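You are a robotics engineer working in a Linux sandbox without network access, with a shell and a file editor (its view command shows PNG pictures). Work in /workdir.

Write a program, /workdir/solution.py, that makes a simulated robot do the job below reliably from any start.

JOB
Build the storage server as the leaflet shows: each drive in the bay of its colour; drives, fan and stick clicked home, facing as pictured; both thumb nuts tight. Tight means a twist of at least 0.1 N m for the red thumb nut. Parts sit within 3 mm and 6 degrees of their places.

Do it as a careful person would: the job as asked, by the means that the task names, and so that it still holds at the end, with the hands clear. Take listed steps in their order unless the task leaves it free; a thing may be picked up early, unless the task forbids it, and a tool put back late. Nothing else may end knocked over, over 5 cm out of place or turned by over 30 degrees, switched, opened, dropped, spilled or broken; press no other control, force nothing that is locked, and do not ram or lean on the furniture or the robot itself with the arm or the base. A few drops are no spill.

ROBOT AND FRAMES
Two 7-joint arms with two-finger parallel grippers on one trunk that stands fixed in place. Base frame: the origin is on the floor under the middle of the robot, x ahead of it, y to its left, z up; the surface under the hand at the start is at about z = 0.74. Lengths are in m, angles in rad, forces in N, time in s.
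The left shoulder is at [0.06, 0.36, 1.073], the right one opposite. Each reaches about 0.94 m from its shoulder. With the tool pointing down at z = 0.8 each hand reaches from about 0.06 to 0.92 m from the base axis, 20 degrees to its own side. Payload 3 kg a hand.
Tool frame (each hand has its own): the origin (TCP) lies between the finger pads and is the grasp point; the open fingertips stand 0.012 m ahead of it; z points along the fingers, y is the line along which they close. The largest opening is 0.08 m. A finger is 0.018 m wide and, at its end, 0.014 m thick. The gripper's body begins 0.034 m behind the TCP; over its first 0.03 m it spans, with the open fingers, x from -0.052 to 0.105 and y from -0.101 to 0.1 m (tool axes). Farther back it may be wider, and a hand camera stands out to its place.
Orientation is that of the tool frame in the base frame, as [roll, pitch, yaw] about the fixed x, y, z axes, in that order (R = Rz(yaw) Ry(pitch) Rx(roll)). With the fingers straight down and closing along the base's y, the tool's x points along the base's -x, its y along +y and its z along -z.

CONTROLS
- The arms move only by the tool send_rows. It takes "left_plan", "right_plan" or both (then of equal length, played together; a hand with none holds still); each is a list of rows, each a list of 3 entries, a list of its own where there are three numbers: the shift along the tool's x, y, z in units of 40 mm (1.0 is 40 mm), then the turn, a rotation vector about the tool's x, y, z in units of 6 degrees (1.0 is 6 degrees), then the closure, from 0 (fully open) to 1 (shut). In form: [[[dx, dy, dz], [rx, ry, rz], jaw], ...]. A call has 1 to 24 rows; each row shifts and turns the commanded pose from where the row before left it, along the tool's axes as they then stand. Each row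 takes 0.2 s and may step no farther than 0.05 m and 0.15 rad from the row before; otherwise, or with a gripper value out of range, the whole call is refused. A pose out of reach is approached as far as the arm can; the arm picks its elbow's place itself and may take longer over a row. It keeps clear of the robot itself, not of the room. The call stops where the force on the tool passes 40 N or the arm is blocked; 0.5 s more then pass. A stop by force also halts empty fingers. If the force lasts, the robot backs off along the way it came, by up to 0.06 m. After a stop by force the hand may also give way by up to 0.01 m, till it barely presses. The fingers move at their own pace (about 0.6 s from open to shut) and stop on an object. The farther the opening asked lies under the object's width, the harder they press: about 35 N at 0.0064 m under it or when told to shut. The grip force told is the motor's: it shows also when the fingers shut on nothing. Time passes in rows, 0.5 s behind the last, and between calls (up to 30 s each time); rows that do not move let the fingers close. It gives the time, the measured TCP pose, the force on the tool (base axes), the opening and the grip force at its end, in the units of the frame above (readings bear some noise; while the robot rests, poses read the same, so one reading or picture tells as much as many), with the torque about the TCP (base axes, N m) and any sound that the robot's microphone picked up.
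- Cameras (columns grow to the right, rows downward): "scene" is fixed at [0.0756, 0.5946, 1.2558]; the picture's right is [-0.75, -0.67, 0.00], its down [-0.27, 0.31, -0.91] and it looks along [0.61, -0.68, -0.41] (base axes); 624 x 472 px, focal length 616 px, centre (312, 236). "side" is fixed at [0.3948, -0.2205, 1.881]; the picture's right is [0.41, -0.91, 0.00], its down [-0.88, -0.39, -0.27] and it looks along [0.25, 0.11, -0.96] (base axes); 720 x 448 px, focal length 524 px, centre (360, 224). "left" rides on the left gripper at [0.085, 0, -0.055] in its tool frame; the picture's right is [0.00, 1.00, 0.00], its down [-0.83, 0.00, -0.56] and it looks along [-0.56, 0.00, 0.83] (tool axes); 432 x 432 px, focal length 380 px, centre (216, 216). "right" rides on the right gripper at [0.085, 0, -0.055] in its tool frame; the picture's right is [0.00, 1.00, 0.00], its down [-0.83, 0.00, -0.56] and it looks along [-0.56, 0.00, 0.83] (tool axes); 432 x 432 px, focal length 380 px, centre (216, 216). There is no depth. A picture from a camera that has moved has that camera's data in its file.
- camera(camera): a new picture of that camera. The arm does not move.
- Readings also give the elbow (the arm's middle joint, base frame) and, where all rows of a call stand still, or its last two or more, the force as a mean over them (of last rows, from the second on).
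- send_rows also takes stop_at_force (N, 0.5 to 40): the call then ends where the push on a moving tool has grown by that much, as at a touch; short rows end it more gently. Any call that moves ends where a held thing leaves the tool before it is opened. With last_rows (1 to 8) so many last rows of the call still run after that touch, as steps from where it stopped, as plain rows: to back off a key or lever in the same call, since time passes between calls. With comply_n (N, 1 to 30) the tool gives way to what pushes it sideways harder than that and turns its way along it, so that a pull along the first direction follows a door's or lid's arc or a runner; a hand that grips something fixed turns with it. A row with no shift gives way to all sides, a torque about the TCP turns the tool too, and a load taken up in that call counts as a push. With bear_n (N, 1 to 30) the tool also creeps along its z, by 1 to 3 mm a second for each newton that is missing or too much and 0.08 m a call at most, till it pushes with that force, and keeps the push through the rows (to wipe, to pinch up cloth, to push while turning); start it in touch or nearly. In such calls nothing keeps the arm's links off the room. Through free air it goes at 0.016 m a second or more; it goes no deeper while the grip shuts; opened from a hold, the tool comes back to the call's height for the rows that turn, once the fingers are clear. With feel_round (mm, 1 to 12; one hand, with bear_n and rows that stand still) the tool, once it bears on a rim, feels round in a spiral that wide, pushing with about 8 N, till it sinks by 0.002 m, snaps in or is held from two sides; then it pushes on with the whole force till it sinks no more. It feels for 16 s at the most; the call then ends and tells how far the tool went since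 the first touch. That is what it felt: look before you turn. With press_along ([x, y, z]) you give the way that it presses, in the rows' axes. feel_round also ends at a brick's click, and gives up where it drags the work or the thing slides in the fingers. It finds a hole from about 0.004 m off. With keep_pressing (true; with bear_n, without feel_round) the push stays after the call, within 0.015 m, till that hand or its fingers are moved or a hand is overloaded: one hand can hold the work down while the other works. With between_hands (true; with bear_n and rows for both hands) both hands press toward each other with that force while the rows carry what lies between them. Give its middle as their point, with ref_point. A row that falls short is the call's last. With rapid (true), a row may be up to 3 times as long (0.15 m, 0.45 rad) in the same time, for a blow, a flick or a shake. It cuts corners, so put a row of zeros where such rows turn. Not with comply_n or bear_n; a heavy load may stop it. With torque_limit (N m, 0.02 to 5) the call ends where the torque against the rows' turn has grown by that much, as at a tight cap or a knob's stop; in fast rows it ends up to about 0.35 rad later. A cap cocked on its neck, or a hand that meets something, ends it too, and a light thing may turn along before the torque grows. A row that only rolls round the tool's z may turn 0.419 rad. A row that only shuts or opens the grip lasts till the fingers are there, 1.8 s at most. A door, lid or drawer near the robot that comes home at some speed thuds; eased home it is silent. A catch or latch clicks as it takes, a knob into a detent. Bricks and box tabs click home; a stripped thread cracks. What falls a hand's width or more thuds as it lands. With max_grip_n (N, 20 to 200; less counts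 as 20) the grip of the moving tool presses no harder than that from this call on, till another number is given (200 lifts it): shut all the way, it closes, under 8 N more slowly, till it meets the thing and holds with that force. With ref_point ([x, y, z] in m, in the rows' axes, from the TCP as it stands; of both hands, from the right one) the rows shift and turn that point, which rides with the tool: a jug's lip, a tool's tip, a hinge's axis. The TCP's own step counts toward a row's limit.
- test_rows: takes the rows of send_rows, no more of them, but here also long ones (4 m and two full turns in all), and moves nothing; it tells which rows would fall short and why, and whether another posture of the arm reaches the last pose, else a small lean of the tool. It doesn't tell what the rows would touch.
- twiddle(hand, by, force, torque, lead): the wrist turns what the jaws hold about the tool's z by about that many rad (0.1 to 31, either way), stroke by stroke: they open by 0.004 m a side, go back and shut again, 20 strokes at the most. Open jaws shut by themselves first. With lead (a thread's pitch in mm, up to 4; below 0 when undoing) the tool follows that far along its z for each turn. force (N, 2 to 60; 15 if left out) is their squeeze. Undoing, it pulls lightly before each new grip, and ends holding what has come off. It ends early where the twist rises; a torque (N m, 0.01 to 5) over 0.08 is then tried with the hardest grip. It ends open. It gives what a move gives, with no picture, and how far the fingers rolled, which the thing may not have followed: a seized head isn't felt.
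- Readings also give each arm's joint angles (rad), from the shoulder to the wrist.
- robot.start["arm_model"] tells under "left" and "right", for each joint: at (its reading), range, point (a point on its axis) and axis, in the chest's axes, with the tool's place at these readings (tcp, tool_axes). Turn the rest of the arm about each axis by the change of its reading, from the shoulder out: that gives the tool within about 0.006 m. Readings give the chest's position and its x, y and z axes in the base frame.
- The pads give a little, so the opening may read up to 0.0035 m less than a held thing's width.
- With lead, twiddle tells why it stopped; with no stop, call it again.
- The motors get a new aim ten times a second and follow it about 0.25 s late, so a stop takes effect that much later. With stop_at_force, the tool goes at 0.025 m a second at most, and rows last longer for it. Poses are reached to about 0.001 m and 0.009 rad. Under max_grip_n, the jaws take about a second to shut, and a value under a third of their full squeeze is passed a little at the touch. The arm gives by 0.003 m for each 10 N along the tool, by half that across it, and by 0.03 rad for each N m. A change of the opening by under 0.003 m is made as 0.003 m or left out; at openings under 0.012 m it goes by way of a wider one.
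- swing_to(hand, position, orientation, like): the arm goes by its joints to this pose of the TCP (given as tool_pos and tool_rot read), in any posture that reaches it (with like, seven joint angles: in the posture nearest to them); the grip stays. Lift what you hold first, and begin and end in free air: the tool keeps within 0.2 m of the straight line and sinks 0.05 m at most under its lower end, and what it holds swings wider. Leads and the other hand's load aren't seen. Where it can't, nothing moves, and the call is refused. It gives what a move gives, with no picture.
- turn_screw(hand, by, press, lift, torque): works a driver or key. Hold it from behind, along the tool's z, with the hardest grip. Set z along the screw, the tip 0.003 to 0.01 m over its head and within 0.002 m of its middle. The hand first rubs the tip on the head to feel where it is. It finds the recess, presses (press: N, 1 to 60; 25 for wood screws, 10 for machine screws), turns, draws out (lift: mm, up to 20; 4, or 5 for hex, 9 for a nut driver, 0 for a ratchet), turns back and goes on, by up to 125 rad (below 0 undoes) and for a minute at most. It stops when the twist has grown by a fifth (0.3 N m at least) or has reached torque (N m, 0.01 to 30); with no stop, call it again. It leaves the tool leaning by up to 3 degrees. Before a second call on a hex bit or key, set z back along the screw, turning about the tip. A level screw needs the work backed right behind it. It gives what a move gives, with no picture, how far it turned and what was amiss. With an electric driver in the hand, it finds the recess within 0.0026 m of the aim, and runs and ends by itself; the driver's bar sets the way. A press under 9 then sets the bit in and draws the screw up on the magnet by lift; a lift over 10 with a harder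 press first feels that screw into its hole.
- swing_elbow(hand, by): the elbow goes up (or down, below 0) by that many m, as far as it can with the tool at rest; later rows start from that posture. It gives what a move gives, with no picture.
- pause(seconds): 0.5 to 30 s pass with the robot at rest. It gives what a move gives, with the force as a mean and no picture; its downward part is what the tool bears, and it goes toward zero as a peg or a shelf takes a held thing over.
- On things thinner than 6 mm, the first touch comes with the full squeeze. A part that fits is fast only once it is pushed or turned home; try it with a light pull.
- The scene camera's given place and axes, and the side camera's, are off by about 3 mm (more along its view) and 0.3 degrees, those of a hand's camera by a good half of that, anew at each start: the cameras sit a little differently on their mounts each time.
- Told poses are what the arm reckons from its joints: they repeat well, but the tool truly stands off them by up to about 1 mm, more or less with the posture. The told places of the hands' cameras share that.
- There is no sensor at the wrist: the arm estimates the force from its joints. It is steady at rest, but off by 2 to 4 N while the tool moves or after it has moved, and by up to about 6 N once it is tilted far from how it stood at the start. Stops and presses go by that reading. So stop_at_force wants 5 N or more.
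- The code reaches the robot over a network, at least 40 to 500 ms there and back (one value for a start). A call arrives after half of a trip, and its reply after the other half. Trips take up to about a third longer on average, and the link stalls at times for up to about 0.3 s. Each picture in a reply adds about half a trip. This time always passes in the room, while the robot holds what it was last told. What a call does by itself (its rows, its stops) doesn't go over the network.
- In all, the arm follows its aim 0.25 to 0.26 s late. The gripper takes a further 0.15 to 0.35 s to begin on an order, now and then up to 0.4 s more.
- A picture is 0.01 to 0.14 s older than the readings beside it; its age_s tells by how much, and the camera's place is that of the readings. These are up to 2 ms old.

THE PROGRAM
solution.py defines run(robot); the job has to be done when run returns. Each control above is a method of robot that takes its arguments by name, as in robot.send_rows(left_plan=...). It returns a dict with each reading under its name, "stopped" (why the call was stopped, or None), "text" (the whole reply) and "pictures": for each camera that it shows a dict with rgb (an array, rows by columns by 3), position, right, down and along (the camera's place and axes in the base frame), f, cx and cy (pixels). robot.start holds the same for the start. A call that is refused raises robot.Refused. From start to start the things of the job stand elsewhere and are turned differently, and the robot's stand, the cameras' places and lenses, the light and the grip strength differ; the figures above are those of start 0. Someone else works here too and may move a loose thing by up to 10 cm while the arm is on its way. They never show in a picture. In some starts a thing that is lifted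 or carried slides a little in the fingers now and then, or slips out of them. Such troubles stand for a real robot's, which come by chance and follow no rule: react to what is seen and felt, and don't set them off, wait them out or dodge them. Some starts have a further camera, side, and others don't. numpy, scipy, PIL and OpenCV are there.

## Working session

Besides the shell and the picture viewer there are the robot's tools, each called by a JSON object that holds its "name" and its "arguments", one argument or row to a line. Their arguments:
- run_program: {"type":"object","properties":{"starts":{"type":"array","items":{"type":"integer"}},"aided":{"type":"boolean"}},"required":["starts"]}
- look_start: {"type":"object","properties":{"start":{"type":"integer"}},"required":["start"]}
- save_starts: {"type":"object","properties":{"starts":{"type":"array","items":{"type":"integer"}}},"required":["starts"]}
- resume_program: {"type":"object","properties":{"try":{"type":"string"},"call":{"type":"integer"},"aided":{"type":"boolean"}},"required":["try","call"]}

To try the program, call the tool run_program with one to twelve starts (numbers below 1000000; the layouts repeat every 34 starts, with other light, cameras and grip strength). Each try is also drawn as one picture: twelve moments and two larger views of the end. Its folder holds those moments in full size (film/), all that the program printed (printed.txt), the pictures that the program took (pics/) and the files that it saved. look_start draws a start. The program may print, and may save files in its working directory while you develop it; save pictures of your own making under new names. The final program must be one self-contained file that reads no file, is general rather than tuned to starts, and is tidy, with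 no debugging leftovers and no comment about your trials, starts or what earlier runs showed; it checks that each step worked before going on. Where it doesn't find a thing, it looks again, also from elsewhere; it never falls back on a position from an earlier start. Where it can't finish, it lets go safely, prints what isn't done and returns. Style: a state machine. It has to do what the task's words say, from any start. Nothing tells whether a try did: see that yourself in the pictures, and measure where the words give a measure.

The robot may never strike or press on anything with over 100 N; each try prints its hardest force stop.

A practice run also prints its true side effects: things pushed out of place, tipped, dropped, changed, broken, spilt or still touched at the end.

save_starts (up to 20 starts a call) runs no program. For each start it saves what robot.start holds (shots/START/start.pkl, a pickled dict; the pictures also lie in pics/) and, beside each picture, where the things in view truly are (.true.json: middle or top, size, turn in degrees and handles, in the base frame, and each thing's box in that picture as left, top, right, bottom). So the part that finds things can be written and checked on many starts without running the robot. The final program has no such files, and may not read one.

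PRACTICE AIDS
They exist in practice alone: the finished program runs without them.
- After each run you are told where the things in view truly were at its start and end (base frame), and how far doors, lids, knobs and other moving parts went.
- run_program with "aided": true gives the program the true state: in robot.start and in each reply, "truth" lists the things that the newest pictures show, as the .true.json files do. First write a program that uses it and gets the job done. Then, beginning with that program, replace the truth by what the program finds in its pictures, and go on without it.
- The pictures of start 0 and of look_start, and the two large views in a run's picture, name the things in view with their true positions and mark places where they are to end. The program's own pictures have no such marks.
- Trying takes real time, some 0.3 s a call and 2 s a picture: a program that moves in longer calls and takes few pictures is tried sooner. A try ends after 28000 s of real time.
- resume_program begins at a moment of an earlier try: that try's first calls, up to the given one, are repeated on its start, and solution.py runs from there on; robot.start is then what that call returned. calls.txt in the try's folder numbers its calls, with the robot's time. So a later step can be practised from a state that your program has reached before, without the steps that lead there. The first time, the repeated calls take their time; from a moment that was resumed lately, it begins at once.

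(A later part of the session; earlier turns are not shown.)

```bash
cd /workdir && ls -la . src && wc -l src/*.py && cat mk.py && cat src/a_geom.py src/b_arm.py
```

```text
.:
total 188
drwxr-xr-x  8 agent agent  4096 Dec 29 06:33 .
drwxr-xr-x 22 root  root   4096 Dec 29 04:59 ..
-rw-r--r--  1 agent agent  3675 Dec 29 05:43 base.py
-rw-r--r--  1 agent agent  4682 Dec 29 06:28 dev.py
-rw-r--r--  1 agent agent     0 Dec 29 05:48 dev_shape.py
-rw-r--r--  1 agent agent   991 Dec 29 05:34 ex1.py
-rw-r--r--  1 agent agent  2290 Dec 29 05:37 ex2.py
-rw-r--r--  1 agent agent  1024 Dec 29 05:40 ex3.py
-rw-r--r--  1 agent agent   994 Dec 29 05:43 ex4.py
-rw-r--r--  1 agent agent   831 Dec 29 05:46 ex5.py
-rw-r--r--  1 agent agent  1073 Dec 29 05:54 ex6.py
-rw-r--r--  1 agent agent   895 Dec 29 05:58 ex7.py
-rw-r--r--  1 agent agent   843 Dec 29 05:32 lay.py
-rw-r--r--  1 agent agent  1555 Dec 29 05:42 meas.py
-rw-r--r--  1 agent agent   740 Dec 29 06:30 mk.py
-rw-r--r--  1 agent agent   611 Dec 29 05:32 mont.py
drwxr-xr-x  2 agent agent  4096 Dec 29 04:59 pics
-rw-r--r--  1 agent agent   263 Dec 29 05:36 pk.py
drwxr-xr-x 23 agent agent  4096 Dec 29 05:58 runs
drwxr-xr-x 36 agent agent  4096 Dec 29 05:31 shots
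-rw-r--r--  1 agent agent 13539 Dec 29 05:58 solution.py
drwxr-xr-x  2 agent agent  4096 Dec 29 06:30 src
drwxr-xr-x  3 agent agent  4096 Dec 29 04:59 start0
-rw-r--r--  1 agent agent  1833 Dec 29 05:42 t1.py
-rw-r--r--  1 agent agent  2180 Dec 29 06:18 t10.py
-rw-r--r--  1 agent agent   455 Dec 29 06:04 t11.py
-rw-r--r--  1 agent agent   973 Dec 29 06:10 t12.py
-rw-r--r--  1 agent agent   721 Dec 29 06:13 t13.py
-rw-r--r--  1 agent agent   745 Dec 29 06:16 t14.py
-rw-r--r--  1 agent agent   783 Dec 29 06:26 t15.py
-rw-r--r--  1 agent agent  1000 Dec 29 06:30 t16.py
-rw-r--r--  1 agent agent   340 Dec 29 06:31 t17.py
-rw-r--r--  1 agent agent   334 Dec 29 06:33 t18.py
-rw-r--r--  1 agent agent   424 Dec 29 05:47 t2.py
-rw-r--r--  1 agent agent   323 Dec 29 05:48 t3.py
-rw-r--r--  1 agent agent   541 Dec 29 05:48 t4.py
-rw-r--r--  1 agent agent  1920 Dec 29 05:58 t5.py
-rw-r--r--  1 agent agent  2336 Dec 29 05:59 t6.py
-rw-r--r--  1 agent agent  1047 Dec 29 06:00 t7.py
-rw-r--r--  1 agent agent  4877 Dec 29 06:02 t8.py
-rw-r--r--  1 agent agent   943 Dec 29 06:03 t9.py
drwxr-xr-x  2 agent agent  4096 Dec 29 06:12 tmp
-rw-r--r--  1 agent agent  2569 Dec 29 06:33 tplan.py

src:
total 104
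drwxr-xr-x 2 agent agent  4096 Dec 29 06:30 .
drwxr-xr-x 8 agent agent  4096 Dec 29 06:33 ..
-rw-r--r-- 1 agent agent  4430 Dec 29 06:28 a_geom.py
-rw-r--r-- 1 agent agent  8633 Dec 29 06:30 b_arm.py
-rw-r--r-- 1 agent agent 19763 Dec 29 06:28 c_see.py
-rw-r--r-- 1 agent agent  5840 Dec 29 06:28 d_shapes.py
-rw-r--r-- 1 agent agent 10089 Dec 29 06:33 e_world.py
-rw-r--r-- 1 agent agent 12055 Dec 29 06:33 f_plan.py
-rw-r--r-- 1 agent agent 14534 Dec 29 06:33 g_job.py
-rw-r--r-- 1 agent agent  5116 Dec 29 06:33 z_dev.py
  129 src/a_geom.py
  192 src/b_arm.py
  352 src/c_see.py
  148 src/d_shapes.py
  205 src/e_world.py
  215 src/f_plan.py
  321 src/g_job.py
   90 src/z_dev.py
 1652 total
"""mk.py [final] [stop=EXPR] [resume=DIR:N] [hook=FILE]"""
import sys,glob,pickle
a=dict(x.split('=',1) if '=' in x else (x,1) for x in sys.argv[1:])
src=''.join(open(f).read() for f in sorted(glob.glob('/workdir/src/[a-y]_*.py')))
if 'final' not in a:
    src+=open('/workdir/src/z_dev.py').read()
    src+=f"STOP = {'lambda b, s: '+a['stop'] if 'stop' in a else None}\n"
    r=None
    if 'resume' in a:
        d,n=a['resume'].split(':'); r=pickle.load(open(f'/workdir/runs/{d}/s{int(n):03d}.pkl','rb')); r['n']=int(n)
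        if 'hook' in a: r['hook']=open(a['hook']).read()
        r=pickle.dumps(r)
    src+=f"RESUME = {r!r}\n"
compile(src,'s','exec'); open('/workdir/solution.py','w').write(src); print(len(src.split('\n')),'lines')
import enum
import itertools
from collections import namedtuple

import cv2
import numpy as np
from scipy.spatial.transform import Rotation

MM = 0.001
DEG = np.pi / 180
UP = np.array([0.0, 0.0, 1.0])
BENCH_Z = 0.74
SIDES = ("left", "right")


# ---------------------------------------------------------------- geometry

def frame(position=(0, 0, 0), rotation=None):
    pose = np.eye(4)
    pose[:3, 3] = position
    if rotation is not None:
        pose[:3, :3] = rotation
    return pose


def shift(x=0.0, y=0.0, z=0.0):
    return frame((x, y, z))


def turn(x=0.0, y=0.0, z=0.0):
    """The pose turned by this rotation vector."""
    return frame(rotation=cv2.Rodrigues(np.array([x, y, z], float))[0])


def inverse(pose):
    return frame(-pose[:3, :3].T @ pose[:3, 3], pose[:3, :3].T)


def place(pose, points):
    return np.asarray(points) @ pose[:3, :3].T + pose[:3, 3]


def unit(vectors):
    return vectors / (np.linalg.norm(vectors, axis=-1, keepdims=True) + 1e-12)


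def rotation_vector(pose):
    return Rotation.from_matrix(pose[:3, :3]).as_rotvec()


def twist(step):
    return shift(*step[:3]) @ turn(*step[3:])


def untwist(pose):
    return np.r_[pose[:3, 3], rotation_vector(pose)]


def apart(a, b):
    """Distance and angle between two poses."""
    step = untwist(inverse(a) @ b)
    return np.linalg.norm(step[:3]), np.linalg.norm(step[3:])


def heading(pose):
    return np.arctan2(pose[1, 0], pose[0, 0])


def wrapped(angle):
    return (angle + np.pi) % (2 * np.pi) - np.pi


class Boxes:
    """Oriented boxes: centres, axes (as columns) and half sizes."""

    def __init__(self, centre=(), axes=(), half=()):
        self.centre = np.reshape(centre, (-1, 3))
        self.axes = np.reshape(axes, (-1, 3, 3))
        self.half = np.reshape(half, (-1, 3))

    @classmethod
    def spanning(cls, spans):
        """Boxes from their x, y and z spans in mm."""
        spans = np.reshape(spans, (-1, 3, 2)) * MM
        return cls(spans.mean(2), [np.eye(3)] * len(spans), np.ptp(spans, axis=2) / 2)

    @classmethod
    def joined(cls, groups):
        groups = [cls(), *groups]
        return cls(*(np.concatenate([getattr(g, key) for g in groups]) for key in ("centre", "axes", "half")))

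    def at(self, pose):
        return Boxes(place(pose, self.centre), pose[:3, :3] @ self.axes, self.half)

    def grown(self, by):
        return Boxes(self.centre, self.axes, np.maximum(self.half + by, 0.1 * MM))

    def corners(self):
        signs = np.array(list(itertools.product((-1, 1), repeat=3)))
        return self.centre[:, None] + np.einsum("bij,bkj->bki", self.axes, signs * self.half[:, None])

    def distance(self, points):
        """Distance from each point to the nearest box."""
        local = np.einsum("bji,pbj->pbi", self.axes, np.asarray(points)[:, None] - self.centre)
        return np.linalg.norm(np.maximum(np.abs(local) - self.half, 0), axis=2).min(1, initial=1.0)

    def hit(self, eye, rays):
        """After how many of its own lengths each ray from the eye meets a box."""
        start = np.float32(np.einsum("bji,bj->ib", self.axes, eye - self.centre))[..., None]
        slope = 1 / (np.float32(self.axes.transpose(2, 0, 1)) @ np.float32(rays.T) + 1e-12)
        middle, half = -start * slope, np.float32(self.half.T)[..., None] * np.abs(slope)
        enter, leave = (middle - half).max(0), (middle + half).min(0)
        return np.where((enter < leave) & (leave > 0), enter, np.inf).min(0, initial=np.inf)

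    def gap(self, other):
        """A lower bound of the distance to other boxes, by separating axes; below 0 they overlap."""
        offset = other.centre[None] - self.centre[:, None]
        radii = np.linalg.norm(self.half, axis=1)[:, None] + np.linalg.norm(other.half, axis=1)
        i, j = np.nonzero(np.linalg.norm(offset, axis=2) - radii < 0.05)
        if not len(i):
            return 0.05
        a, b = self.axes[i].transpose(0, 2, 1), other.axes[j].transpose(0, 2, 1)
        crossed = np.cross(a[:, :, None], b[:, None]).reshape(-1, 9, 3)
        ways = unit(np.concatenate([a, b, crossed, offset[i, j, None]], axis=1))
        reach = (np.abs(ways @ self.axes[i]) @ self.half[i, :, None]
                 + np.abs(ways @ other.axes[j]) @ other.half[j, :, None])
        gaps = (np.abs(ways @ offset[i, j, :, None]) - reach)[..., 0]
        gaps[np.linalg.norm(ways, axis=2) < 0.5] = -1
        return min(0.05, gaps.max(1).min())


# ---------------------------------------------------------------- the arms

class Trouble(Exception):
    """A step did not work out."""


DOWN = turn(y=np.pi)
CAMERA = shift(0.085, 0, -0.055) @ frame(rotation=np.transpose([[0, 1, 0], [-0.8267, 0, -0.5627], [-0.5627, 0, 0.8267]]))
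FULL_OPENING = 0.08
FINGERTIP = 0.012


def finger_boxes(opening):
    inner = opening / 2 / MM
    steps = ((9.5, 14.7, -6, 12), (10, 18.5, -12, -6), (10.5, 22.5, -18, -12), (10.5, 26.5, -34, -18))
    return Boxes.spanning([[(-half, half), (sign * inner, sign * (inner + thick)), (back, front)]
                           for sign in (-1, 1) for half, thick, back, front in steps])


PALM = Boxes.spanning([[(-22, 22), (-103, 103), (-50, -34)], [(-31, 31), (-103, 103), (-110, -50)],
                       [(-52, -30), (-16, 16), (-83, -45)], [(78, 108), (-16, 16), (-85, -48)],
                       [(30, 90), (-16, 16), (-100, -68)], [(-44, 44), (-44, 44), (-290, -110)]])


def rod(start, end, radius):
    along = unit(end - start)
    across = unit(np.cross(along, UP + 1e-3))
    axes = np.transpose([along, across, np.cross(along, across)])
    return Boxes((start + end) / 2, axes, [np.linalg.norm(end - start) / 2 + radius, radius, radius])


class Chain:
    """Kinematics of one arm, for many poses at once."""

    def __init__(self, model, chest, side):
        self.rest = np.array(model["at"])
        self.low, self.high = np.transpose(model["range"]) + [[0.08], [-0.08]]
        self.low[3] = 0.75
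        self.points = place(chest, model["point"])
        self.axes = unit(np.array(model["axis"])) @ chest[:3, :3].T
        self.tool = chest @ frame(model["tcp"], Rotation.from_matrix(np.transpose(model["tool_axes"])).as_matrix())
        self.sign = 1 if side == "right" else -1

    def forward(self, joints):
        """Tool poses, joint points and joint axes."""
        moved = np.tile(np.eye(4), (len(joints), 1, 1))
        points, axes = [], []
        for point, axis, angle in zip(self.points, self.axes, (joints - self.rest).T):
            points.append(moved[:, :3, :3] @ point + moved[:, :3, 3])
            axes.append(moved[:, :3, :3] @ axis)
            step = np.tile(np.eye(4), (len(joints), 1, 1))
            step[:, :3, :3] = Rotation.from_rotvec(angle[:, None] * axis).as_matrix()
            step[:, :3, 3] = point - step[:, :3, :3] @ point
            moved = moved @ step
        return moved @ self.tool, np.stack(points, 1), np.stack(axes, 1)

    def bearing(self, pose):
        wrist = place(pose, [0, 0, -0.207]) - self.points[0]
        return np.arctan2(wrist[1], wrist[0])

    def split(self, pose):
        """Position, lean from straight down, and spin counted within the last joint's range."""
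        axis = np.cross(-UP, pose[:3, 2])
        lean = unit(axis) * np.arctan2(np.linalg.norm(axis), -pose[2, 2])
        middle = self.bearing(pose) + self.sign * np.pi / 4
        spin = middle + wrapped(heading(turn(*-lean) @ pose @ DOWN) - middle)
        return np.r_[pose[:3, 3], lean[:2], spin]

    def between(self, start, goal, step):
        """Poses from start to goal, turning the way round that the wrist can."""
        a, b = self.split(start), self.split(goal)
        angle = np.linalg.norm(b[3:5] - a[3:5]) + abs(b[5] - a[5])
        count = int(max(np.linalg.norm(b[:3] - a[:3]) / step, angle / min(3.5 * step, 0.14))) + 1
        return [shift(*c[:3]) @ turn(*c[3:5]) @ turn(z=c[5]) @ DOWN for c in np.linspace(a, b, count + 1)[1:]]

    def solve(self, poses):
        """Joint angles with the elbow up, and a strain that is infinite for poses out of reach."""
        goals = np.array(poses)
        bearing = np.array([self.bearing(pose) for pose in poses])
        spin = np.array([self.split(pose)[5] for pose in poses])
        joints = np.tile([0, 0.4, 0, 1.6, 0, 1.0, 0], (len(goals), 1))
        joints[:, 0], joints[:, 6] = self.sign * bearing, self.sign * (bearing - spin)
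        for gain in [0.3] * 14 + [0.0] * 6:
            joints = np.clip(joints, self.low, self.high)
            tools, points, axes = self.forward(joints)
            error = np.c_[goals[:, :3, 3] - tools[:, :3, 3],
                          0.2 * Rotation.from_matrix(goals[:, :3, :3] @ tools[:, :3, :3].transpose(0, 2, 1)).as_rotvec()]
            slope = np.concatenate([np.cross(axes, tools[:, None, :3, 3] - points), 0.2 * axes], axis=2)
            pull = -gain * joints * [0, 0, 1, 0, 0.3, 0, 0]
            rest = error - np.einsum("njk,nj->nk", slope, pull)
            solved = np.linalg.solve(slope.transpose(0, 2, 1) @ slope + 2e-4 * np.eye(6), rest[..., None])
            joints = joints + np.clip(pull + (slope @ solved)[..., 0], -0.4, 0.4)
        room = np.minimum(joints - self.low, self.high - joints)
        strain = np.exp(-np.maximum(room, 0) / 0.25).sum(1)
        return joints, np.where(np.linalg.norm(error, axis=1) < 1.5 * MM, strain, np.inf)

    def links(self, joints):
        """Boxes round the upper arm, forearm and wrist, for each set of joint angles."""
        tools, points, _ = self.forward(joints)
        return [Boxes.joined([rod(p[1], p[3], 0.065), rod(p[3], p[4], 0.055), rod(p[4], place(tool, [0, 0, -0.207]), 0.045)])
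                for tool, p in zip(tools, points)]


class Link:
    """The robot and its newest readings."""

    def __init__(self, robot):
        self.robot = robot
        self.readings = dict(robot.start)
        self.sounds = ""

    def call(self, control, **arguments):
        try:
            reply = getattr(self.robot, control)(**arguments)
        except self.robot.Refused as refusal:
            raise Trouble(f"{control} was refused: {refusal}") from refusal
        self.readings.update(reply)
        self.sounds += reply["text"]
        return reply


class Arm:
    """One arm: its readings, its room in space and its plain moves."""

    def __init__(self, link, side):
        self.link, self.side = link, side
        start = link.readings
        chest = frame(start["chest position"], np.transpose(start["chest axes"]))
        self.chain = Chain(start["arm_model"][side], chest, side)
        self.opening = min(self.gap, FULL_OPENING)
        self.camera_offset = None
        self.exact = None
        self.width = 0.0

    def reading(self, name):
        return np.array(self.link.readings[f"{self.side}_{name}"], float)

    @property
    def pose(self):
        """The tool's pose: as the newest picture tells it, which is the finer measure, until the arm moves."""
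        if self.exact is not None:
            return self.exact
        return frame(self.reading("tool_pos"), Rotation.from_euler("xyz", self.reading("tool_rot")).as_matrix())

    @property
    def gap(self):
        return float(self.reading("finger_gap"))

    @property
    def force(self):
        return self.reading("force")

    def hand(self, opening=None):
        """Boxes round the hand, in the tool frame."""
        return Boxes.joined([PALM, finger_boxes(self.gap if opening is None else opening)])

    def body(self):
        return Boxes.joined([self.hand().at(self.pose), *self.chain.links(self.reading("joint angles")[None])])

    def send(self, steps, **options):
        """Sends steps given in the tool frame, and returns the reply."""
        closure = float(np.clip(1 - self.opening / FULL_OPENING, 0, 1))
        rows = [[(step[:3] / 0.04).tolist(), (step[3:] / (6 * DEG)).tolist(), closure] for step in map(untwist, steps)]
        self.exact = None
        return self.link.call("send_rows", **{f"{self.side}_plan": rows}, **options)

    def follow(self, poses, **options):
        """Runs through the poses, and returns why it was stopped, if it was."""
        steps = [inverse(a) @ b for a, b in zip([self.pose, *poses], poses)]
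        for first in range(0, len(steps), 24):
            stopped = self.send(steps[first:first + 24], **options)["stopped"]
            if stopped:
                return stopped
            if apart(self.pose, poses[:first + 24][-1])[0] > 0.02:
                return "out of reach"
        return None

    def glide(self, goal, step=0.02, **options):
        return self.follow(self.chain.between(self.pose, goal, step), **options)

    def settle(self, goal, within=0.4 * MM):
        """Takes out what is left of the way to the goal."""
        for _ in range(3):
            distance, angle = apart(self.pose, goal)
            if distance + 0.1 * angle < within or self.glide(goal, 0.005):
                return

    def set_opening(self, opening, **options):
        self.opening = opening
        return self.send([np.eye(4)] * 2, **options)
```

```bash
cd /workdir && cat src/c_see.py src/d_shapes.py
```

```text
# ---------------------------------------------------------------- seeing

HUES = {"red": (0, 11), "orange": (24, 11), "yellow": (48, 13), "green": (138, 35), "blue": (214, 22), "purple": (264, 22)}
COLOURS = (*HUES, "dark", "grey", "light", "beige", "any")
RANDOM = np.random.default_rng(0)


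def soft(value):
    return 0.5 + 0.5 * np.tanh(value)


def sample(image, pixels):
    """The image's values at these pixel places, of any leading shape."""
    flat = np.float32(pixels).reshape(-1, 2)
    grid = np.resize(flat, (len(flat) // 1024 + 1, 1024, 2))
    values = cv2.remap(image, grid, None, cv2.INTER_LINEAR, borderMode=cv2.BORDER_REPLICATE)
    return values.reshape(-1, *image.shape[2:])[:len(flat)].reshape(*pixels.shape[:-1], *image.shape[2:])


def camera_pose(picture):
    axes = np.transpose([picture["right"], picture["down"], picture["along"]])
    return frame(picture["position"], Rotation.from_matrix(axes).as_matrix())


class View:
    """A picture with its camera, its colour maps, its gradients and what blocks its sight."""

    def __init__(self, picture, camera, blockers):
        self.camera, self.focal = camera, picture["f"]
        self.centre = np.array([picture["cx"], picture["cy"]]) - 0.5
        self.blockers = blockers
        rgb = cv2.GaussianBlur(np.float32(picture["rgb"]), (0, 0), 0.7) + 4
        self.size = np.array(rgb.shape[1::-1])
        plain = rgb[(np.ptp(rgb, axis=2) < 0.3 * rgb.max(2)) & (rgb.max(2) >= np.percentile(rgb.max(2), 35))]
        if len(plain):
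            rgb /= np.median(plain / plain.mean(1, keepdims=True), axis=0) * np.median(plain)
        self.colours = self.colour_maps(rgb)
        self.root = np.sqrt(rgb)
        self.slopes = [cv2.Scharr(self.root, -1, *order, scale=1 / 32) for order in ((1, 0), (0, 1))]

    @property
    def eye(self):
        return self.camera[:3, 3]

    @staticmethod
    def colour_maps(rgb):
        hue, saturation, value = cv2.split(cv2.cvtColor(rgb, cv2.COLOR_RGB2HSV))
        vivid = soft((saturation - 0.33) / 0.07) * soft((value - 0.22) / 0.06)
        maps = [vivid * soft((width - np.abs((hue - middle + 180) % 360 - 180)) / 4) for middle, width in HUES.values()]
        dark, grey = soft((0.6 - value) / 0.12), soft((0.76 - value) / 0.06)
        red, green, blue = cv2.split(cv2.GaussianBlur(rgb, (0, 0), 1.0))
        warm, light = soft(((red + green) / (2 * blue) - 1.045) / 0.035), (1 - vivid) * (1 - dark)
        return np.dstack([*maps, (1 - vivid) * dark, (1 - vivid) * grey, light, light * warm, np.ones_like(dark)])

    def project(self, points):
        local = (points - self.eye) @ self.camera[:3, :3]
        depth = np.maximum(local[..., 2], 1e-3)
        return self.centre + self.focal * local[..., :2] / depth[..., None], depth

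    def rays(self, pixels):
        return np.c_[(pixels - self.centre) / self.focal, np.ones(len(pixels))] @ self.camera[:3, :3].T

    def frames(self, pixels, margin=3):
        return ((pixels > margin) & (pixels < self.size - 1 - margin)).all(-1)

    def colour_at(self, pixels, colours):
        column, row = np.moveaxis(np.clip(np.rint(pixels), 0, self.size - 1).astype(int), -1, 0)
        return self.colours[row, column, colours]

    def open_depth(self, others):
        """How far the sight is free, for every fourth pixel."""
        columns, rows = np.meshgrid(*(np.arange(0, size + 4, 4) for size in self.size))
        rays = self.rays(np.c_[columns.ravel(), rows.ravel()])
        return Boxes.joined([self.blockers, others.grown(3 * MM)]).hit(self.eye, rays).reshape(rows.shape)

    def reaches(self, pixels, depth, free):
        """Which places lie in the picture, within its free depth."""
        column, row = np.moveaxis(np.rint(np.clip(pixels, 0, self.size) / 4).astype(int), -1, 0)
        return self.frames(pixels) & (free[row, column] > depth - 2 * MM)

    def shows(self, points, normals, blockers):
        """Which surface points lie in the picture, face the camera and are not hidden."""
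        shown = self.frames(self.project(points)[0]) & ((unit(self.eye - points) * normals).sum(1) > 0.06)
        shown[shown] = Boxes.joined([self.blockers, blockers]).hit(self.eye, points[shown] - self.eye) > 1
        return shown


class Shape:
    """A thing's model in its own frame, built from parts given in mm."""

    def __init__(self, colour="any", lean=0.15 * DEG):
        self.colour, self.lean = colour, lean
        self.solid, self.opaque = Boxes(), Boxes()
        self.edges, self.spots = np.zeros((0, 11)), np.zeros((0, 7))

    def middle(self, pose):
        """A level frame in the middle of the thing."""
        corners = self.solid.corners().reshape(-1, 3)
        return frame(place(pose, (corners.min(0) + corners.max(0)) / 2))

    def doubt(self, distance):
        """The spread for a thing at rest whose place is known to about this distance."""
        size = np.linalg.norm(self.solid.corners()[..., :2], axis=2).max()
        return [distance, distance, 1.2 * MM, self.lean, self.lean, min(distance / size, 0.2)]

    def upper_spots(self, pose):
        """A choice of the coloured spots that do not face down in this pose, in the base frame."""
        spots = np.c_[place(pose, self.spots[:, :3]), self.spots[:, 3:6] @ pose[:3, :3].T, self.spots[:, 6]]
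        spots = spots[(spots[:, 5] > -0.1) & (self.opaque.distance(self.spots[:, :3]) > 0)]
        kinds = [spots[spots[:, 6] == kind] for kind in np.unique(spots[:, 6])]
        return np.concatenate([kind[np.argsort(np.arange(len(kind)) * 0.618 % 1 - 0.6 * kind[:, 5])[:30]]
                               for kind in kinds if len(kinds) == 1 or COLOURS[int(kind[0, 6])] != "any"])

    def add_edges(self, points, tangents, normal, colour, girth=0.0):
        """Edge points whose colour lies to the left of the tangent, seen from outside."""
        rest = np.tile([*normal, COLOURS.index(colour), girth * MM], (len(points), 1))
        self.edges = np.r_[self.edges, np.c_[points * MM, np.broadcast_to(tangents, points.shape), rest]]

    def add_spots(self, points, normal, colour):
        self.spots = np.r_[self.spots, np.c_[points * MM, np.tile([*normal, COLOURS.index(colour)], (len(points), 1))]]

    def line(self, start, end, normal, colour, girth=0.0, trim=0.5):
        way = np.subtract(end, start, dtype=float)
        length = np.linalg.norm(way)
        if length > 2 * trim + 2:
            count = int(1.3 * np.sqrt(length)) + 1
            along = trim + (np.arange(count) + 0.5) / count * (length - 2 * trim)
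            self.add_edges(start + along[:, None] * way / length, way / length, normal, colour, girth)

    def quad(self, corners, normal, colour, trim=0.5):
        corners = np.array(corners, float)
        if np.cross(corners[1] - corners[0], corners[3] - corners[0]) @ normal < 0:
            corners = corners[::-1]
        for start, end in zip(corners, np.roll(corners, -1, 0)):
            self.line(start, end, normal, colour, trim=trim)
        a, b = corners[1] - corners[0], corners[3] - corners[0]
        counts = [int(np.sqrt(np.linalg.norm(side)) / 1.8) + 1 for side in (a, b)]
        self.add_spots(np.array([corners[0] + (i + 0.5) / counts[0] * a + (j + 0.5) / counts[1] * b
                                 for i, j in np.ndindex(*counts)]), normal, colour)

    def face(self, spans, axis, sign, colour, trim=0.5):
        """The face of the box with these spans that looks along an axis."""
        u, v = (axis + 1) % 3, (axis + 2) % 3
        corners = np.full((4, 3), float(spans[axis][int(sign > 0)]))
        corners[:, u], corners[:, v] = np.take(spans[u], [0, 1, 1, 0]), np.take(spans[v], [0, 0, 1, 1])
        self.quad(corners, sign * np.eye(3)[axis], colour, trim)

    def block(self, spans, inset=0.0):
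        """Room that the thing takes; less the inset, it also hides what lies behind."""
        self.solid = Boxes.joined([self.solid, Boxes.spanning(spans)])
        if inset is not None:
            self.opaque = Boxes.joined([self.opaque, Boxes.spanning(spans).grown(-(0.1 + np.array(inset)) * MM)])

    def box(self, x, y, z, colour, trim=0.5, bevel=0.0, clear=False):
        self.block((x, y, z), None if clear else bevel * 0.7)
        outer = np.array([x, y, z], float)
        inner = outer + [bevel, -bevel]
        for axis, sign in itertools.product(range(3), (-1, 1)):
            self.face(np.where(np.arange(3)[:, None] == axis, outer, inner), axis, sign, colour, trim)
        for axis, signs in itertools.product(range(3) if bevel else (), itertools.product((-1, 1), repeat=2)):
            a, b = (sign * np.eye(3)[(axis + k) % 3] for k, sign in zip((1, 2), signs))
            middle, half = inner.mean(1), np.ptp(inner, axis=1) / 2
            ends = [middle + (a + b + sign * np.eye(3)[axis]) * half for sign in (-1, 1)]
            self.quad([ends[0] + bevel * a, ends[1] + bevel * a, ends[1] + bevel * b, ends[0] + bevel * b], unit(a + b), colour)

    def pocket(self, x, y, half, z, wall, colour, mouth):
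        """A walled slot round the place x, y."""
        self.box((x - half[0], x + half[0]), (y - half[1], y + half[1]), z, colour)
        self.face([(x - half[0] + wall, x + half[0] - wall), (y - half[1] + wall, y + half[1] - wall), z], 2, 1, mouth)

    def disc(self, centre, radius, colour, axis=2, sign=1):
        normal, u = sign * np.eye(3)[axis], np.eye(3)[(axis + 1) % 3]
        angles = np.linspace(0, 2 * np.pi, 4 * int(1.6 * np.sqrt(radius)) + 4, endpoint=False)[:, None]
        outward = np.cos(angles) * u + np.sin(angles) * np.cross(normal, u)
        self.add_edges(centre + radius * outward, np.cross(normal, outward), normal, colour)
        self.add_spots(centre + 0.55 * radius * outward[::2], normal, colour)

    def cylinder(self, x, y, z, radius, colour):
        self.block(((x - radius, x + radius), (y - radius, y + radius), z), (0.32 * radius, 0.32 * radius, 0))
        for sign in (-1, 1):
            self.disc((x, y, z[sign > 0]), radius, colour, sign=sign)
            self.line((x, y, z[sign > 0]), (x, y, z[sign < 0]), (0, 0, 0), colour, girth=radius)


def edge_evidence(shape, pose, view, others, about, spread):
    """For each edge point in sight: how it moves across itself with the pose, and the picture's edges near it."""
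    edges = shape.edges
    points, tangents, normals = place(pose, edges[:, :3]), edges[:, 3:6] @ pose[:3, :3].T, edges[:, 6:9] @ pose[:3, :3].T
    to_eye = unit(view.eye - points)
    normals = np.where(edges[:, 10:] > 0, to_eye, normals)
    points = points + edges[:, 10:] * unit(np.cross(tangents, to_eye))
    shown = view.shows(points, normals, Boxes.joined([others, shape.opaque.at(pose)]))
    shown &= np.linalg.norm(np.cross(tangents, to_eye), axis=1) > 0.15
    points, tangents, colours = points[shown], tangents[shown], edges[shown, 9].astype(int)
    pixels, depth = view.project(points)
    along = unit(view.project(points + MM * tangents)[0] - pixels)
    outward = np.c_[-along[:, 1], along[:, 0]]
    gradient = np.c_[view.focal * outward, -(outward * (pixels - view.centre)).sum(1)] / depth[:, None]
    gradient = gradient @ view.camera[:3, :3].T @ about[:3, :3]
    moves = np.c_[gradient, np.cross(place(inverse(about), points), gradient)] * spread
    reach = int(np.clip(2.5 * np.linalg.norm(moves, axis=1).max(initial=0), 5, 60))
    offsets = np.arange(-reach, reach + 0.1, 0.5)
    line = pixels[:, None] + offsets[:, None] * outward[:, None]
    du, dv = (sum(sample(slope, line + side * along[:, None]) for side in (-1.5, 0, 1.5)) / 3 for slope in view.slopes)
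    across = np.linalg.norm(du * outward[:, None, :1] + dv * outward[:, None, 1:], axis=2)
    aslant = np.linalg.norm(du * along[:, None, :1] + dv * along[:, None, 1:], axis=2)
    before, here, after = across[:, :-2], across[:, 1:-1], across[:, 2:]
    clear = np.maximum(here - 1.5 * aslant[:, 1:-1], 0) ** 2
    inside = view.colour_at(line[:, 1:-1] - 1.8 * outward[:, None], colours[:, None])
    weights = clear / (clear + 0.02 ** 2) * (0.2 + 0.8 * inside) * (here > before) * (here >= after) * view.frames(line[:, 1:-1], 1)
    places = offsets[1:-1] + 0.25 * np.clip((after - before) / (2 * here - before - after + 1e-9), -1, 1)
    best = np.argsort(-weights * np.exp(-(offsets[1:-1] / reach) ** 2), axis=1)[:, :6]
    return moves, np.take_along_axis(places, best, 1), np.take_along_axis(weights, best, 1)


def anneal(score, width, rounds, count):
    """The best of ever narrower random trials of six unit-spread numbers."""
    elite = np.zeros((1, 6))
    for _ in range(rounds):
        trials = np.r_[elite, elite[RANDOM.integers(len(elite), size=count)] + width * RANDOM.normal(size=(count, 6))]
        elite = trials[np.argsort(-score(trials, width))[:count // 16]]
        width *= 0.62
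    return elite[0]


def fit(shape, pose, views, others, about, spread):
    """Lays the model's edges on those in the pictures. The pose may err by spread in the frame about.

    Returns the pose and the share of the edges that were found."""
    spread, total = np.array(spread), np.zeros(6)
    result, share = pose, 0.0
    for width, rounds in ((1.0, 7), (0.25, 4), (0.05, 0)):
        evidence = [edge_evidence(shape, result, view, others, about, spread) for view in views]
        moves, places, weights = (np.float32(np.concatenate(part)) for part in zip(*evidence))
        if len(moves) < 8:
            return pose, 0.0
        lever = np.linalg.norm(moves, axis=1)
        firmness = 0.004 * len(moves)

        def score(trials, width):
            misses = (np.float32(trials) @ moves.T)[:, None] - places.T
            blur = np.maximum(0.4 * width * lever, 0.9)
            return (weights.T / (1 + (misses / blur) ** 2)).max(1).sum(1) - firmness * ((total + trials) ** 2).sum(1)

        step = anneal(score, width, rounds, 400)
        for _ in range(8):
            misses = places - (moves @ step)[:, None]
            pull = weights * np.exp(-misses ** 2 / 1.6)
            pull *= pull / (pull.sum(1, keepdims=True) + 1e-9)
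            step += np.linalg.solve((moves.T * pull.sum(1)) @ moves + firmness * np.eye(6),
                                    moves.T @ (pull * misses).sum(1) - firmness * (total + step))
        share = float((weights * np.exp(-misses ** 2 / 3)).max(1).mean())
        total += step
        result = about @ twist(total * spread) @ inverse(about) @ pose
    return result, share


def colour_match(spots, turns, places, views, depths):
    """How well the pictures bear out a thing's colours, for many poses given by their turns and places."""
    points = spots[:, :3] @ turns.transpose(0, 2, 1) + places[:, None]
    normals = spots[:, 3:6] @ turns.transpose(0, 2, 1)
    colours = spots[:, 6].astype(int)
    agree, seen = np.zeros((2, *points.shape[:2]))
    for view, free in zip(views, depths):
        pixels, depth = view.project(points)
        weight = np.clip(3 * (unit(view.eye - points) * normals).sum(2), 0, 1) * view.reaches(pixels, depth, free)
        agree += weight * view.colour_at(pixels, colours)
        seen += weight
    kinds = colours[:, None] == np.unique(colours)
    in_sight = np.minimum(seen, 1) @ kinds / kinds.sum(0)
    return np.exp(np.log(0.05 + (agree @ kinds) / (seen @ kinds + 1e-6) * in_sight / (in_sight + 0.15)).mean(1))


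def colour_guesses(shape, rest, views, others, depths):
    """Poses, lying in the way rest, that put the thing's colours where the pictures show them."""
    spots = shape.upper_spots(rest)
    colour = COLOURS.index(shape.colour)
    anchors = spots[spots[:, 6] == colour]
    anchors = anchors[anchors[:, 5] >= anchors[:, 5].max() - 0.5]

    def match(trials):
        turns = Rotation.from_rotvec(trials[:, 2:] * UP).as_matrix()
        taken = others.distance(np.c_[trials[:, :2], np.full(len(trials), BENCH_Z + 2 * MM)]) == 0
        return colour_match(spots, turns, np.c_[trials[:, :2], np.zeros(len(trials))], views, depths) * (1 - 0.2 * taken)

    seeds = [np.array([[0.7, 0, 0]])]
    for view, free in zip(views, depths):
        pixels = np.argwhere(view.colours[..., colour] > 0.7)[:, ::-1]
        if len(pixels):
            pixels = pixels[RANDOM.integers(len(pixels), size=4000)]
            rays, anchor = view.rays(pixels), anchors[RANDOM.integers(len(anchors), size=len(pixels))]
            depth = (anchor[:, 2] - view.eye[2]) / rays[:, 2]
            yaw = RANDOM.uniform(-np.pi, np.pi, len(pixels))
            offset = (anchor[:, 0] + 1j * anchor[:, 1]) * np.exp(1j * yaw)
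            trials = np.c_[view.eye[:2] + depth[:, None] * rays[:, :2] - np.c_[offset.real, offset.imag], yaw]
            seeds.append(trials[(depth > 0) & view.reaches(pixels, depth, free)][:1200])
    seeds = np.concatenate(seeds)
    seeds = seeds[np.argsort(-match(seeds))]
    size = np.linalg.norm(spots[:, :2], axis=1).max()
    scale = np.array([0.12 * size + 2 * MM] * 2 + [0.5])
    guesses = []
    while len(seeds) and len(guesses) < 4:
        seed = seeds[0]
        best = seed + scale * anneal(lambda trials, _: match(seed + scale * trials[:, :3]), 1.0, 7, 200)[:3]
        guesses.append(shift(*best[:2]) @ turn(z=best[2]) @ rest)
        seeds = seeds[np.linalg.norm(seeds[:, :2] - seed[:2], axis=1) > 0.6 * size + 5 * MM]
    return guesses


def outline_guesses(shape, yaws, views, depths):
    """Poses that put the thing's lowest edges on straight lines of the bench top as seen from above."""
    cell = 2.5 * MM
    grid = np.stack(np.meshgrid(np.arange(0.35, 1.2, cell), np.arange(-0.85, 0.7, cell), [BENCH_Z + 2 * MM], indexing="ij"), -1)[:, :, 0]
    lines, seen = 0j, 1e-3
    for view, free in zip(views, depths):
        pixels, depth = view.project(grid)
        above = sample(view.root, pixels)
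        slope = cv2.Scharr(above, -1, 0, 1, scale=1 / 32) + 1j * cv2.Scharr(above, -1, 1, 0, scale=1 / 32)
        shown = view.reaches(pixels, depth, free)
        lines, seen = lines + shown * (slope ** 2).sum(2) / ((np.abs(slope) ** 2).sum(2) + 0.01 ** 2), seen + shown
    lines = lines / seen
    edges = shape.edges[(np.abs(shape.edges[:, 2]) < 5 * MM) & (np.abs(shape.edges[:, 5]) < 0.1)]
    points, tangents = edges[:, 0] + 1j * edges[:, 1], edges[:, 3] + 1j * edges[:, 4]
    reach = int(np.abs(points).max() / cell) + 1
    scores = []
    for yaw in yaws:
        cells = np.rint(points * np.exp(1j * yaw) / cell) + reach * (1 + 1j)
        pattern = np.zeros((2 * reach + 1,) * 2, complex)
        np.add.at(pattern, (cells.real.astype(int), cells.imag.astype(int)), -(tangents * np.exp(1j * yaw)) ** 2)
        scores.append(sum(cv2.filter2D(np.float32(part(lines)), -1, np.float32(part(pattern)), borderType=cv2.BORDER_CONSTANT)
                          for part in (np.real, np.imag)))
    best, which = np.max(scores, 0), np.argmax(scores, 0)
    peaks = np.argwhere(best == cv2.dilate(best, np.ones((15, 15))))
    peaks = sorted(map(tuple, peaks), key=lambda peak: -best[peak])[:5]
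    return [shift(*grid[peak][:2], BENCH_Z) @ turn(z=yaws[which[peak]]) for peak in peaks]


def likeness(shape, pose, views, depths):
    return colour_match(shape.upper_spots(pose), np.eye(3)[None], np.zeros((1, 3)), views, depths)[0]


def best_fit(shape, guesses, views, others, depths):
    """Fits the likeliest guesses. Returns the best pose and its mark from 0 to 1."""
    ranked = sorted(((likeness(shape, pose, views, depths), pose) for pose in guesses), key=lambda guess: -guess[0])
    results = [(None, 0.0)]
    for value, pose in ranked[:5]:
        if value > 0.8 * ranked[0][0]:
            pose, share = fit(shape, pose, views, others, shape.middle(pose), shape.doubt(5 * MM))
            results.append((pose, float(np.sqrt(likeness(shape, pose, views, depths) * share))))
    return max(results, key=lambda result: result[1])


# ---------------------------------------------------------------- the things

def finger_shape(opening):
    """The edges of both fingers that the hand's own camera sees."""
    lines = [((9, 1.5, 9.2), (9, 14, 9.2)), ((9, 9.3, -6.1), (9, 9.3, 9.2)), ((9, 14.35, -6.1), (9, 14.35, 9.2)),
             ((9, 0, -6.1), (9, 9, -6.1)), ((9, 8.2, -6.1), (-8.4, 8.2, -6.1)), ((-8.4, 0, -6.1), (-8.4, 8, -6.1)),
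             ((9, -0.1, -6.1), (9, -0.1, 0.5)), ((9, -0.1, -6.1), (2.5, -0.1, -6.1)),
             ((-8.4, -0.1, -6.1), (-2.5, -0.1, -6.1)), ((9, 16.2, -7), (10, 22.6, -18))]
    shape = Shape()
    for ends, sign in itertools.product(lines, (-1, 1)):
        shape.line(*(np.add(ends, [0, opening / 2 / MM, 0]) * [1, sign, 1]), (0.7, 0, -0.7), "any")
    return shape


DECK = 28
BAYS = {"blue": 48, "green": 16, "yellow": -16, "red": -48}
GROOVE_Y, FAN_X, FILTER_X, POST_X, PORT = 53, 87, -85, 117, (85, -79)
POST_TOP, STUD_TOP, LID_THICKNESS = 132.5, 144, 3
CHASSIS_BASE = Boxes.spanning([(-129, 129), (-93, 65), (0, DECK)])


def chassis_shape():
    shape = Shape("green")
    shape.box((-130, 130), (-94.2, 65.9), (0, DECK), "light", trim=9)
    for colour, x in BAYS.items():
        shape.pocket(x, 0, (11.1, 38.6), (DECK, 62), 3.3, colour, colour)
    for sign in (-1, 1):
        shape.pocket(0, sign * GROOVE_Y, (103.4, 4.8), (DECK, 44), 2.2, "dark", "dark")
        shape.cylinder(sign * POST_X, 0, (DECK, POST_TOP), 5.4, "light")
        shape.cylinder(sign * POST_X, 0, (POST_TOP, STUD_TOP), 2.4, "light")
    shape.pocket(FAN_X, 0, (15.9, 43.5), (DECK, 44), 3, "dark", "any")
    shape.pocket(FILTER_X, 0, (6.3, 43.5), (DECK, 46), 2.6, "dark", "dark")
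    shape.pocket(*PORT, (9.4, 5.65), (DECK, 37), 3.1, "any", "any")
    return shape


def drive_shape(colour):
    shape = Shape(colour, 0.7 * DEG)
    shape.box((-7.5, 7.5), (-35, 35), (0, 100), "light")
    shape.box((-7.7, 7.7), (-35.2, -5.3), (86, 100.2), colour)
    return shape


def fan_shape():
    shape = Shape("dark", 3 * DEG)
    shape.box((-12.5, 12.5), (-40, 40), (0, 80), "dark")
    shape.spots = shape.spots[shape.spots[:, 3] < 0.5]
    shape.add_spots(np.array([(12.5, y * a, 40 + z * b) for y, z in ((38, 29), (29, 38), (31, 31))
                              for a, b in itertools.product((-1, 1), repeat=2)]), (1, 0, 0), "dark")
    shape.disc((12.8, 0, 40), 13.9, "light", axis=0)
    shape.disc((-12.8, 0, 40), 13.9, "dark", axis=0, sign=-1)
    for x, y, z in itertools.product((-1, 1), repeat=3):
        shape.disc((12.8 * x, 35.6 * y, 40 + 35.6 * z), 3, "any", axis=0, sign=x)
    return shape


def filter_shape():
    shape = Shape("orange", 1 * DEG)
    shape.box((-3, 3), (-40, 40), (0, 96), "orange")
    shape.spots = shape.spots[np.abs(shape.spots[:, 3]) < 0.5]
    for sign in (-1, 1):
        shape.face([(-3, 3), (-33.7, 33.7), (7, 79)], 0, sign, "dark")
        shape.add_spots(np.array([(3 * sign, y, 88) for y in (-30, -10, 10, 30)]), (sign, 0, 0), "orange")
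    return shape


def panel_shape():
    shape = Shape(lean=1.2 * DEG)
    shape.box((-100, 100), (-1.5, 1.5), (0, 102), "any", clear=True)
    return shape


def lid_shape():
    shape = Shape("grey")
    shape.box((-129, 129), (-58, 58), (0, LID_THICKNESS), "grey")
    shape.box((-45, 45), (-8, 8), (16, 28), "light", bevel=1.7)
    for sign in (-1, 1):
        shape.box(sorted((33 * sign, 45 * sign)), (-8, 8), (LID_THICKNESS, 16), "light")
        shape.disc((POST_X * sign, 0, LID_THICKNESS), 2.8, "any")
        for y in (24, 32, 40, 48):
            shape.face([(-80, 80), (sign * y - 1.5, sign * y + 1.5), (0, LID_THICKNESS + 0.1)], 2, 1, "any")
    return shape


def nut_shape():
    shape = Shape("red")
    shape.cylinder(0, 0, (0, 14.6), 8.8, "red")
    return shape


def stick_shape():
    shape = Shape("purple", 1.5 * DEG)
    shape.box((-9, 9), (-4.5, 4.5), (12, 42), "purple", bevel=1.7)
    shape.box((-6, 6), (-2.25, 2.25), (0, 12), "any")
    return shape


RACK_FAN_SLOT = (54.5, 115)
PANEL_SLOTS = (-24, 24)


def rack_shape():
    shape = Shape()
    shape.box((-100, 95), (-50, 171), (0, 4), "light")
    for x in (-70.5, -23.5, 23.5, 70.5):
        shape.pocket(x, 0, (11.1, 38.6), (4, 24), 2.8, "any", "any")
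    shape.pocket(-10.5, 115, (6.5, 43.5), (4, 22), 2.8, "any", "any")
    shape.pocket(*RACK_FAN_SLOT, (15.9, 43.5), (4, 16), 2.8, "any", "any")
    shape.pocket(-70.5, 100, (9.4, 5.65), (4, 12), 2.8, "any", "any")
    return shape


def panel_rack_shape():
    shape = Shape()
    shape.box((-119, 119), (-49, 49), (0, 4), "light")
    for y in PANEL_SLOTS:
        shape.pocket(0, y, (103.5, 4.8), (4, 20), 2.8, "any", "any")
    return shape


def leaflet_shape():
    """The leaning face, with its bottom edge along x, and the room behind it."""
    shape = Shape()
    depth, height = 170, 265
    normal = unit(np.array([0, -height, depth]))
    shape.quad([(-210, 0, 3), (210, 0, 3), (210, depth, height), (-210, depth, height)], normal, "beige")
    shape.add_spots(np.linspace((-200, 8, 17), (200, 8, 17), 20), UP, "beige")
    lean = turn(x=-np.arctan2(depth, height))
    shape.solid = shape.opaque = Boxes.spanning([(-210, 210), (0.5, 120), (-60, np.hypot(depth, height))]).at(lean)
    return shape


BENCH_HALF_WIDTH, BENCH_DEPTH = 520, 600


def bench_shape():
    """The top, with its near edge along x."""
    shape = Shape()
    shape.face([(-BENCH_HALF_WIDTH, BENCH_HALF_WIDTH), (0, BENCH_DEPTH), (0, 0)], 2, 1, "light")
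    shape.edges = shape.edges[shape.edges[:, 1] < 0.4]
    shape.solid = Boxes.spanning([(-BENCH_HALF_WIDTH, BENCH_HALF_WIDTH), (0, BENCH_DEPTH), (-60, 0)])
    return shape


BEYOND_BENCH = Boxes.spanning([[(-1500, 1500), (-900, 3), (-1, 1)], [(BENCH_HALF_WIDTH - 3, 1500), (-900, 900), (-1, 1)],
                               [(-1500, 3 - BENCH_HALF_WIDTH), (-900, 900), (-1, 1)]])
```

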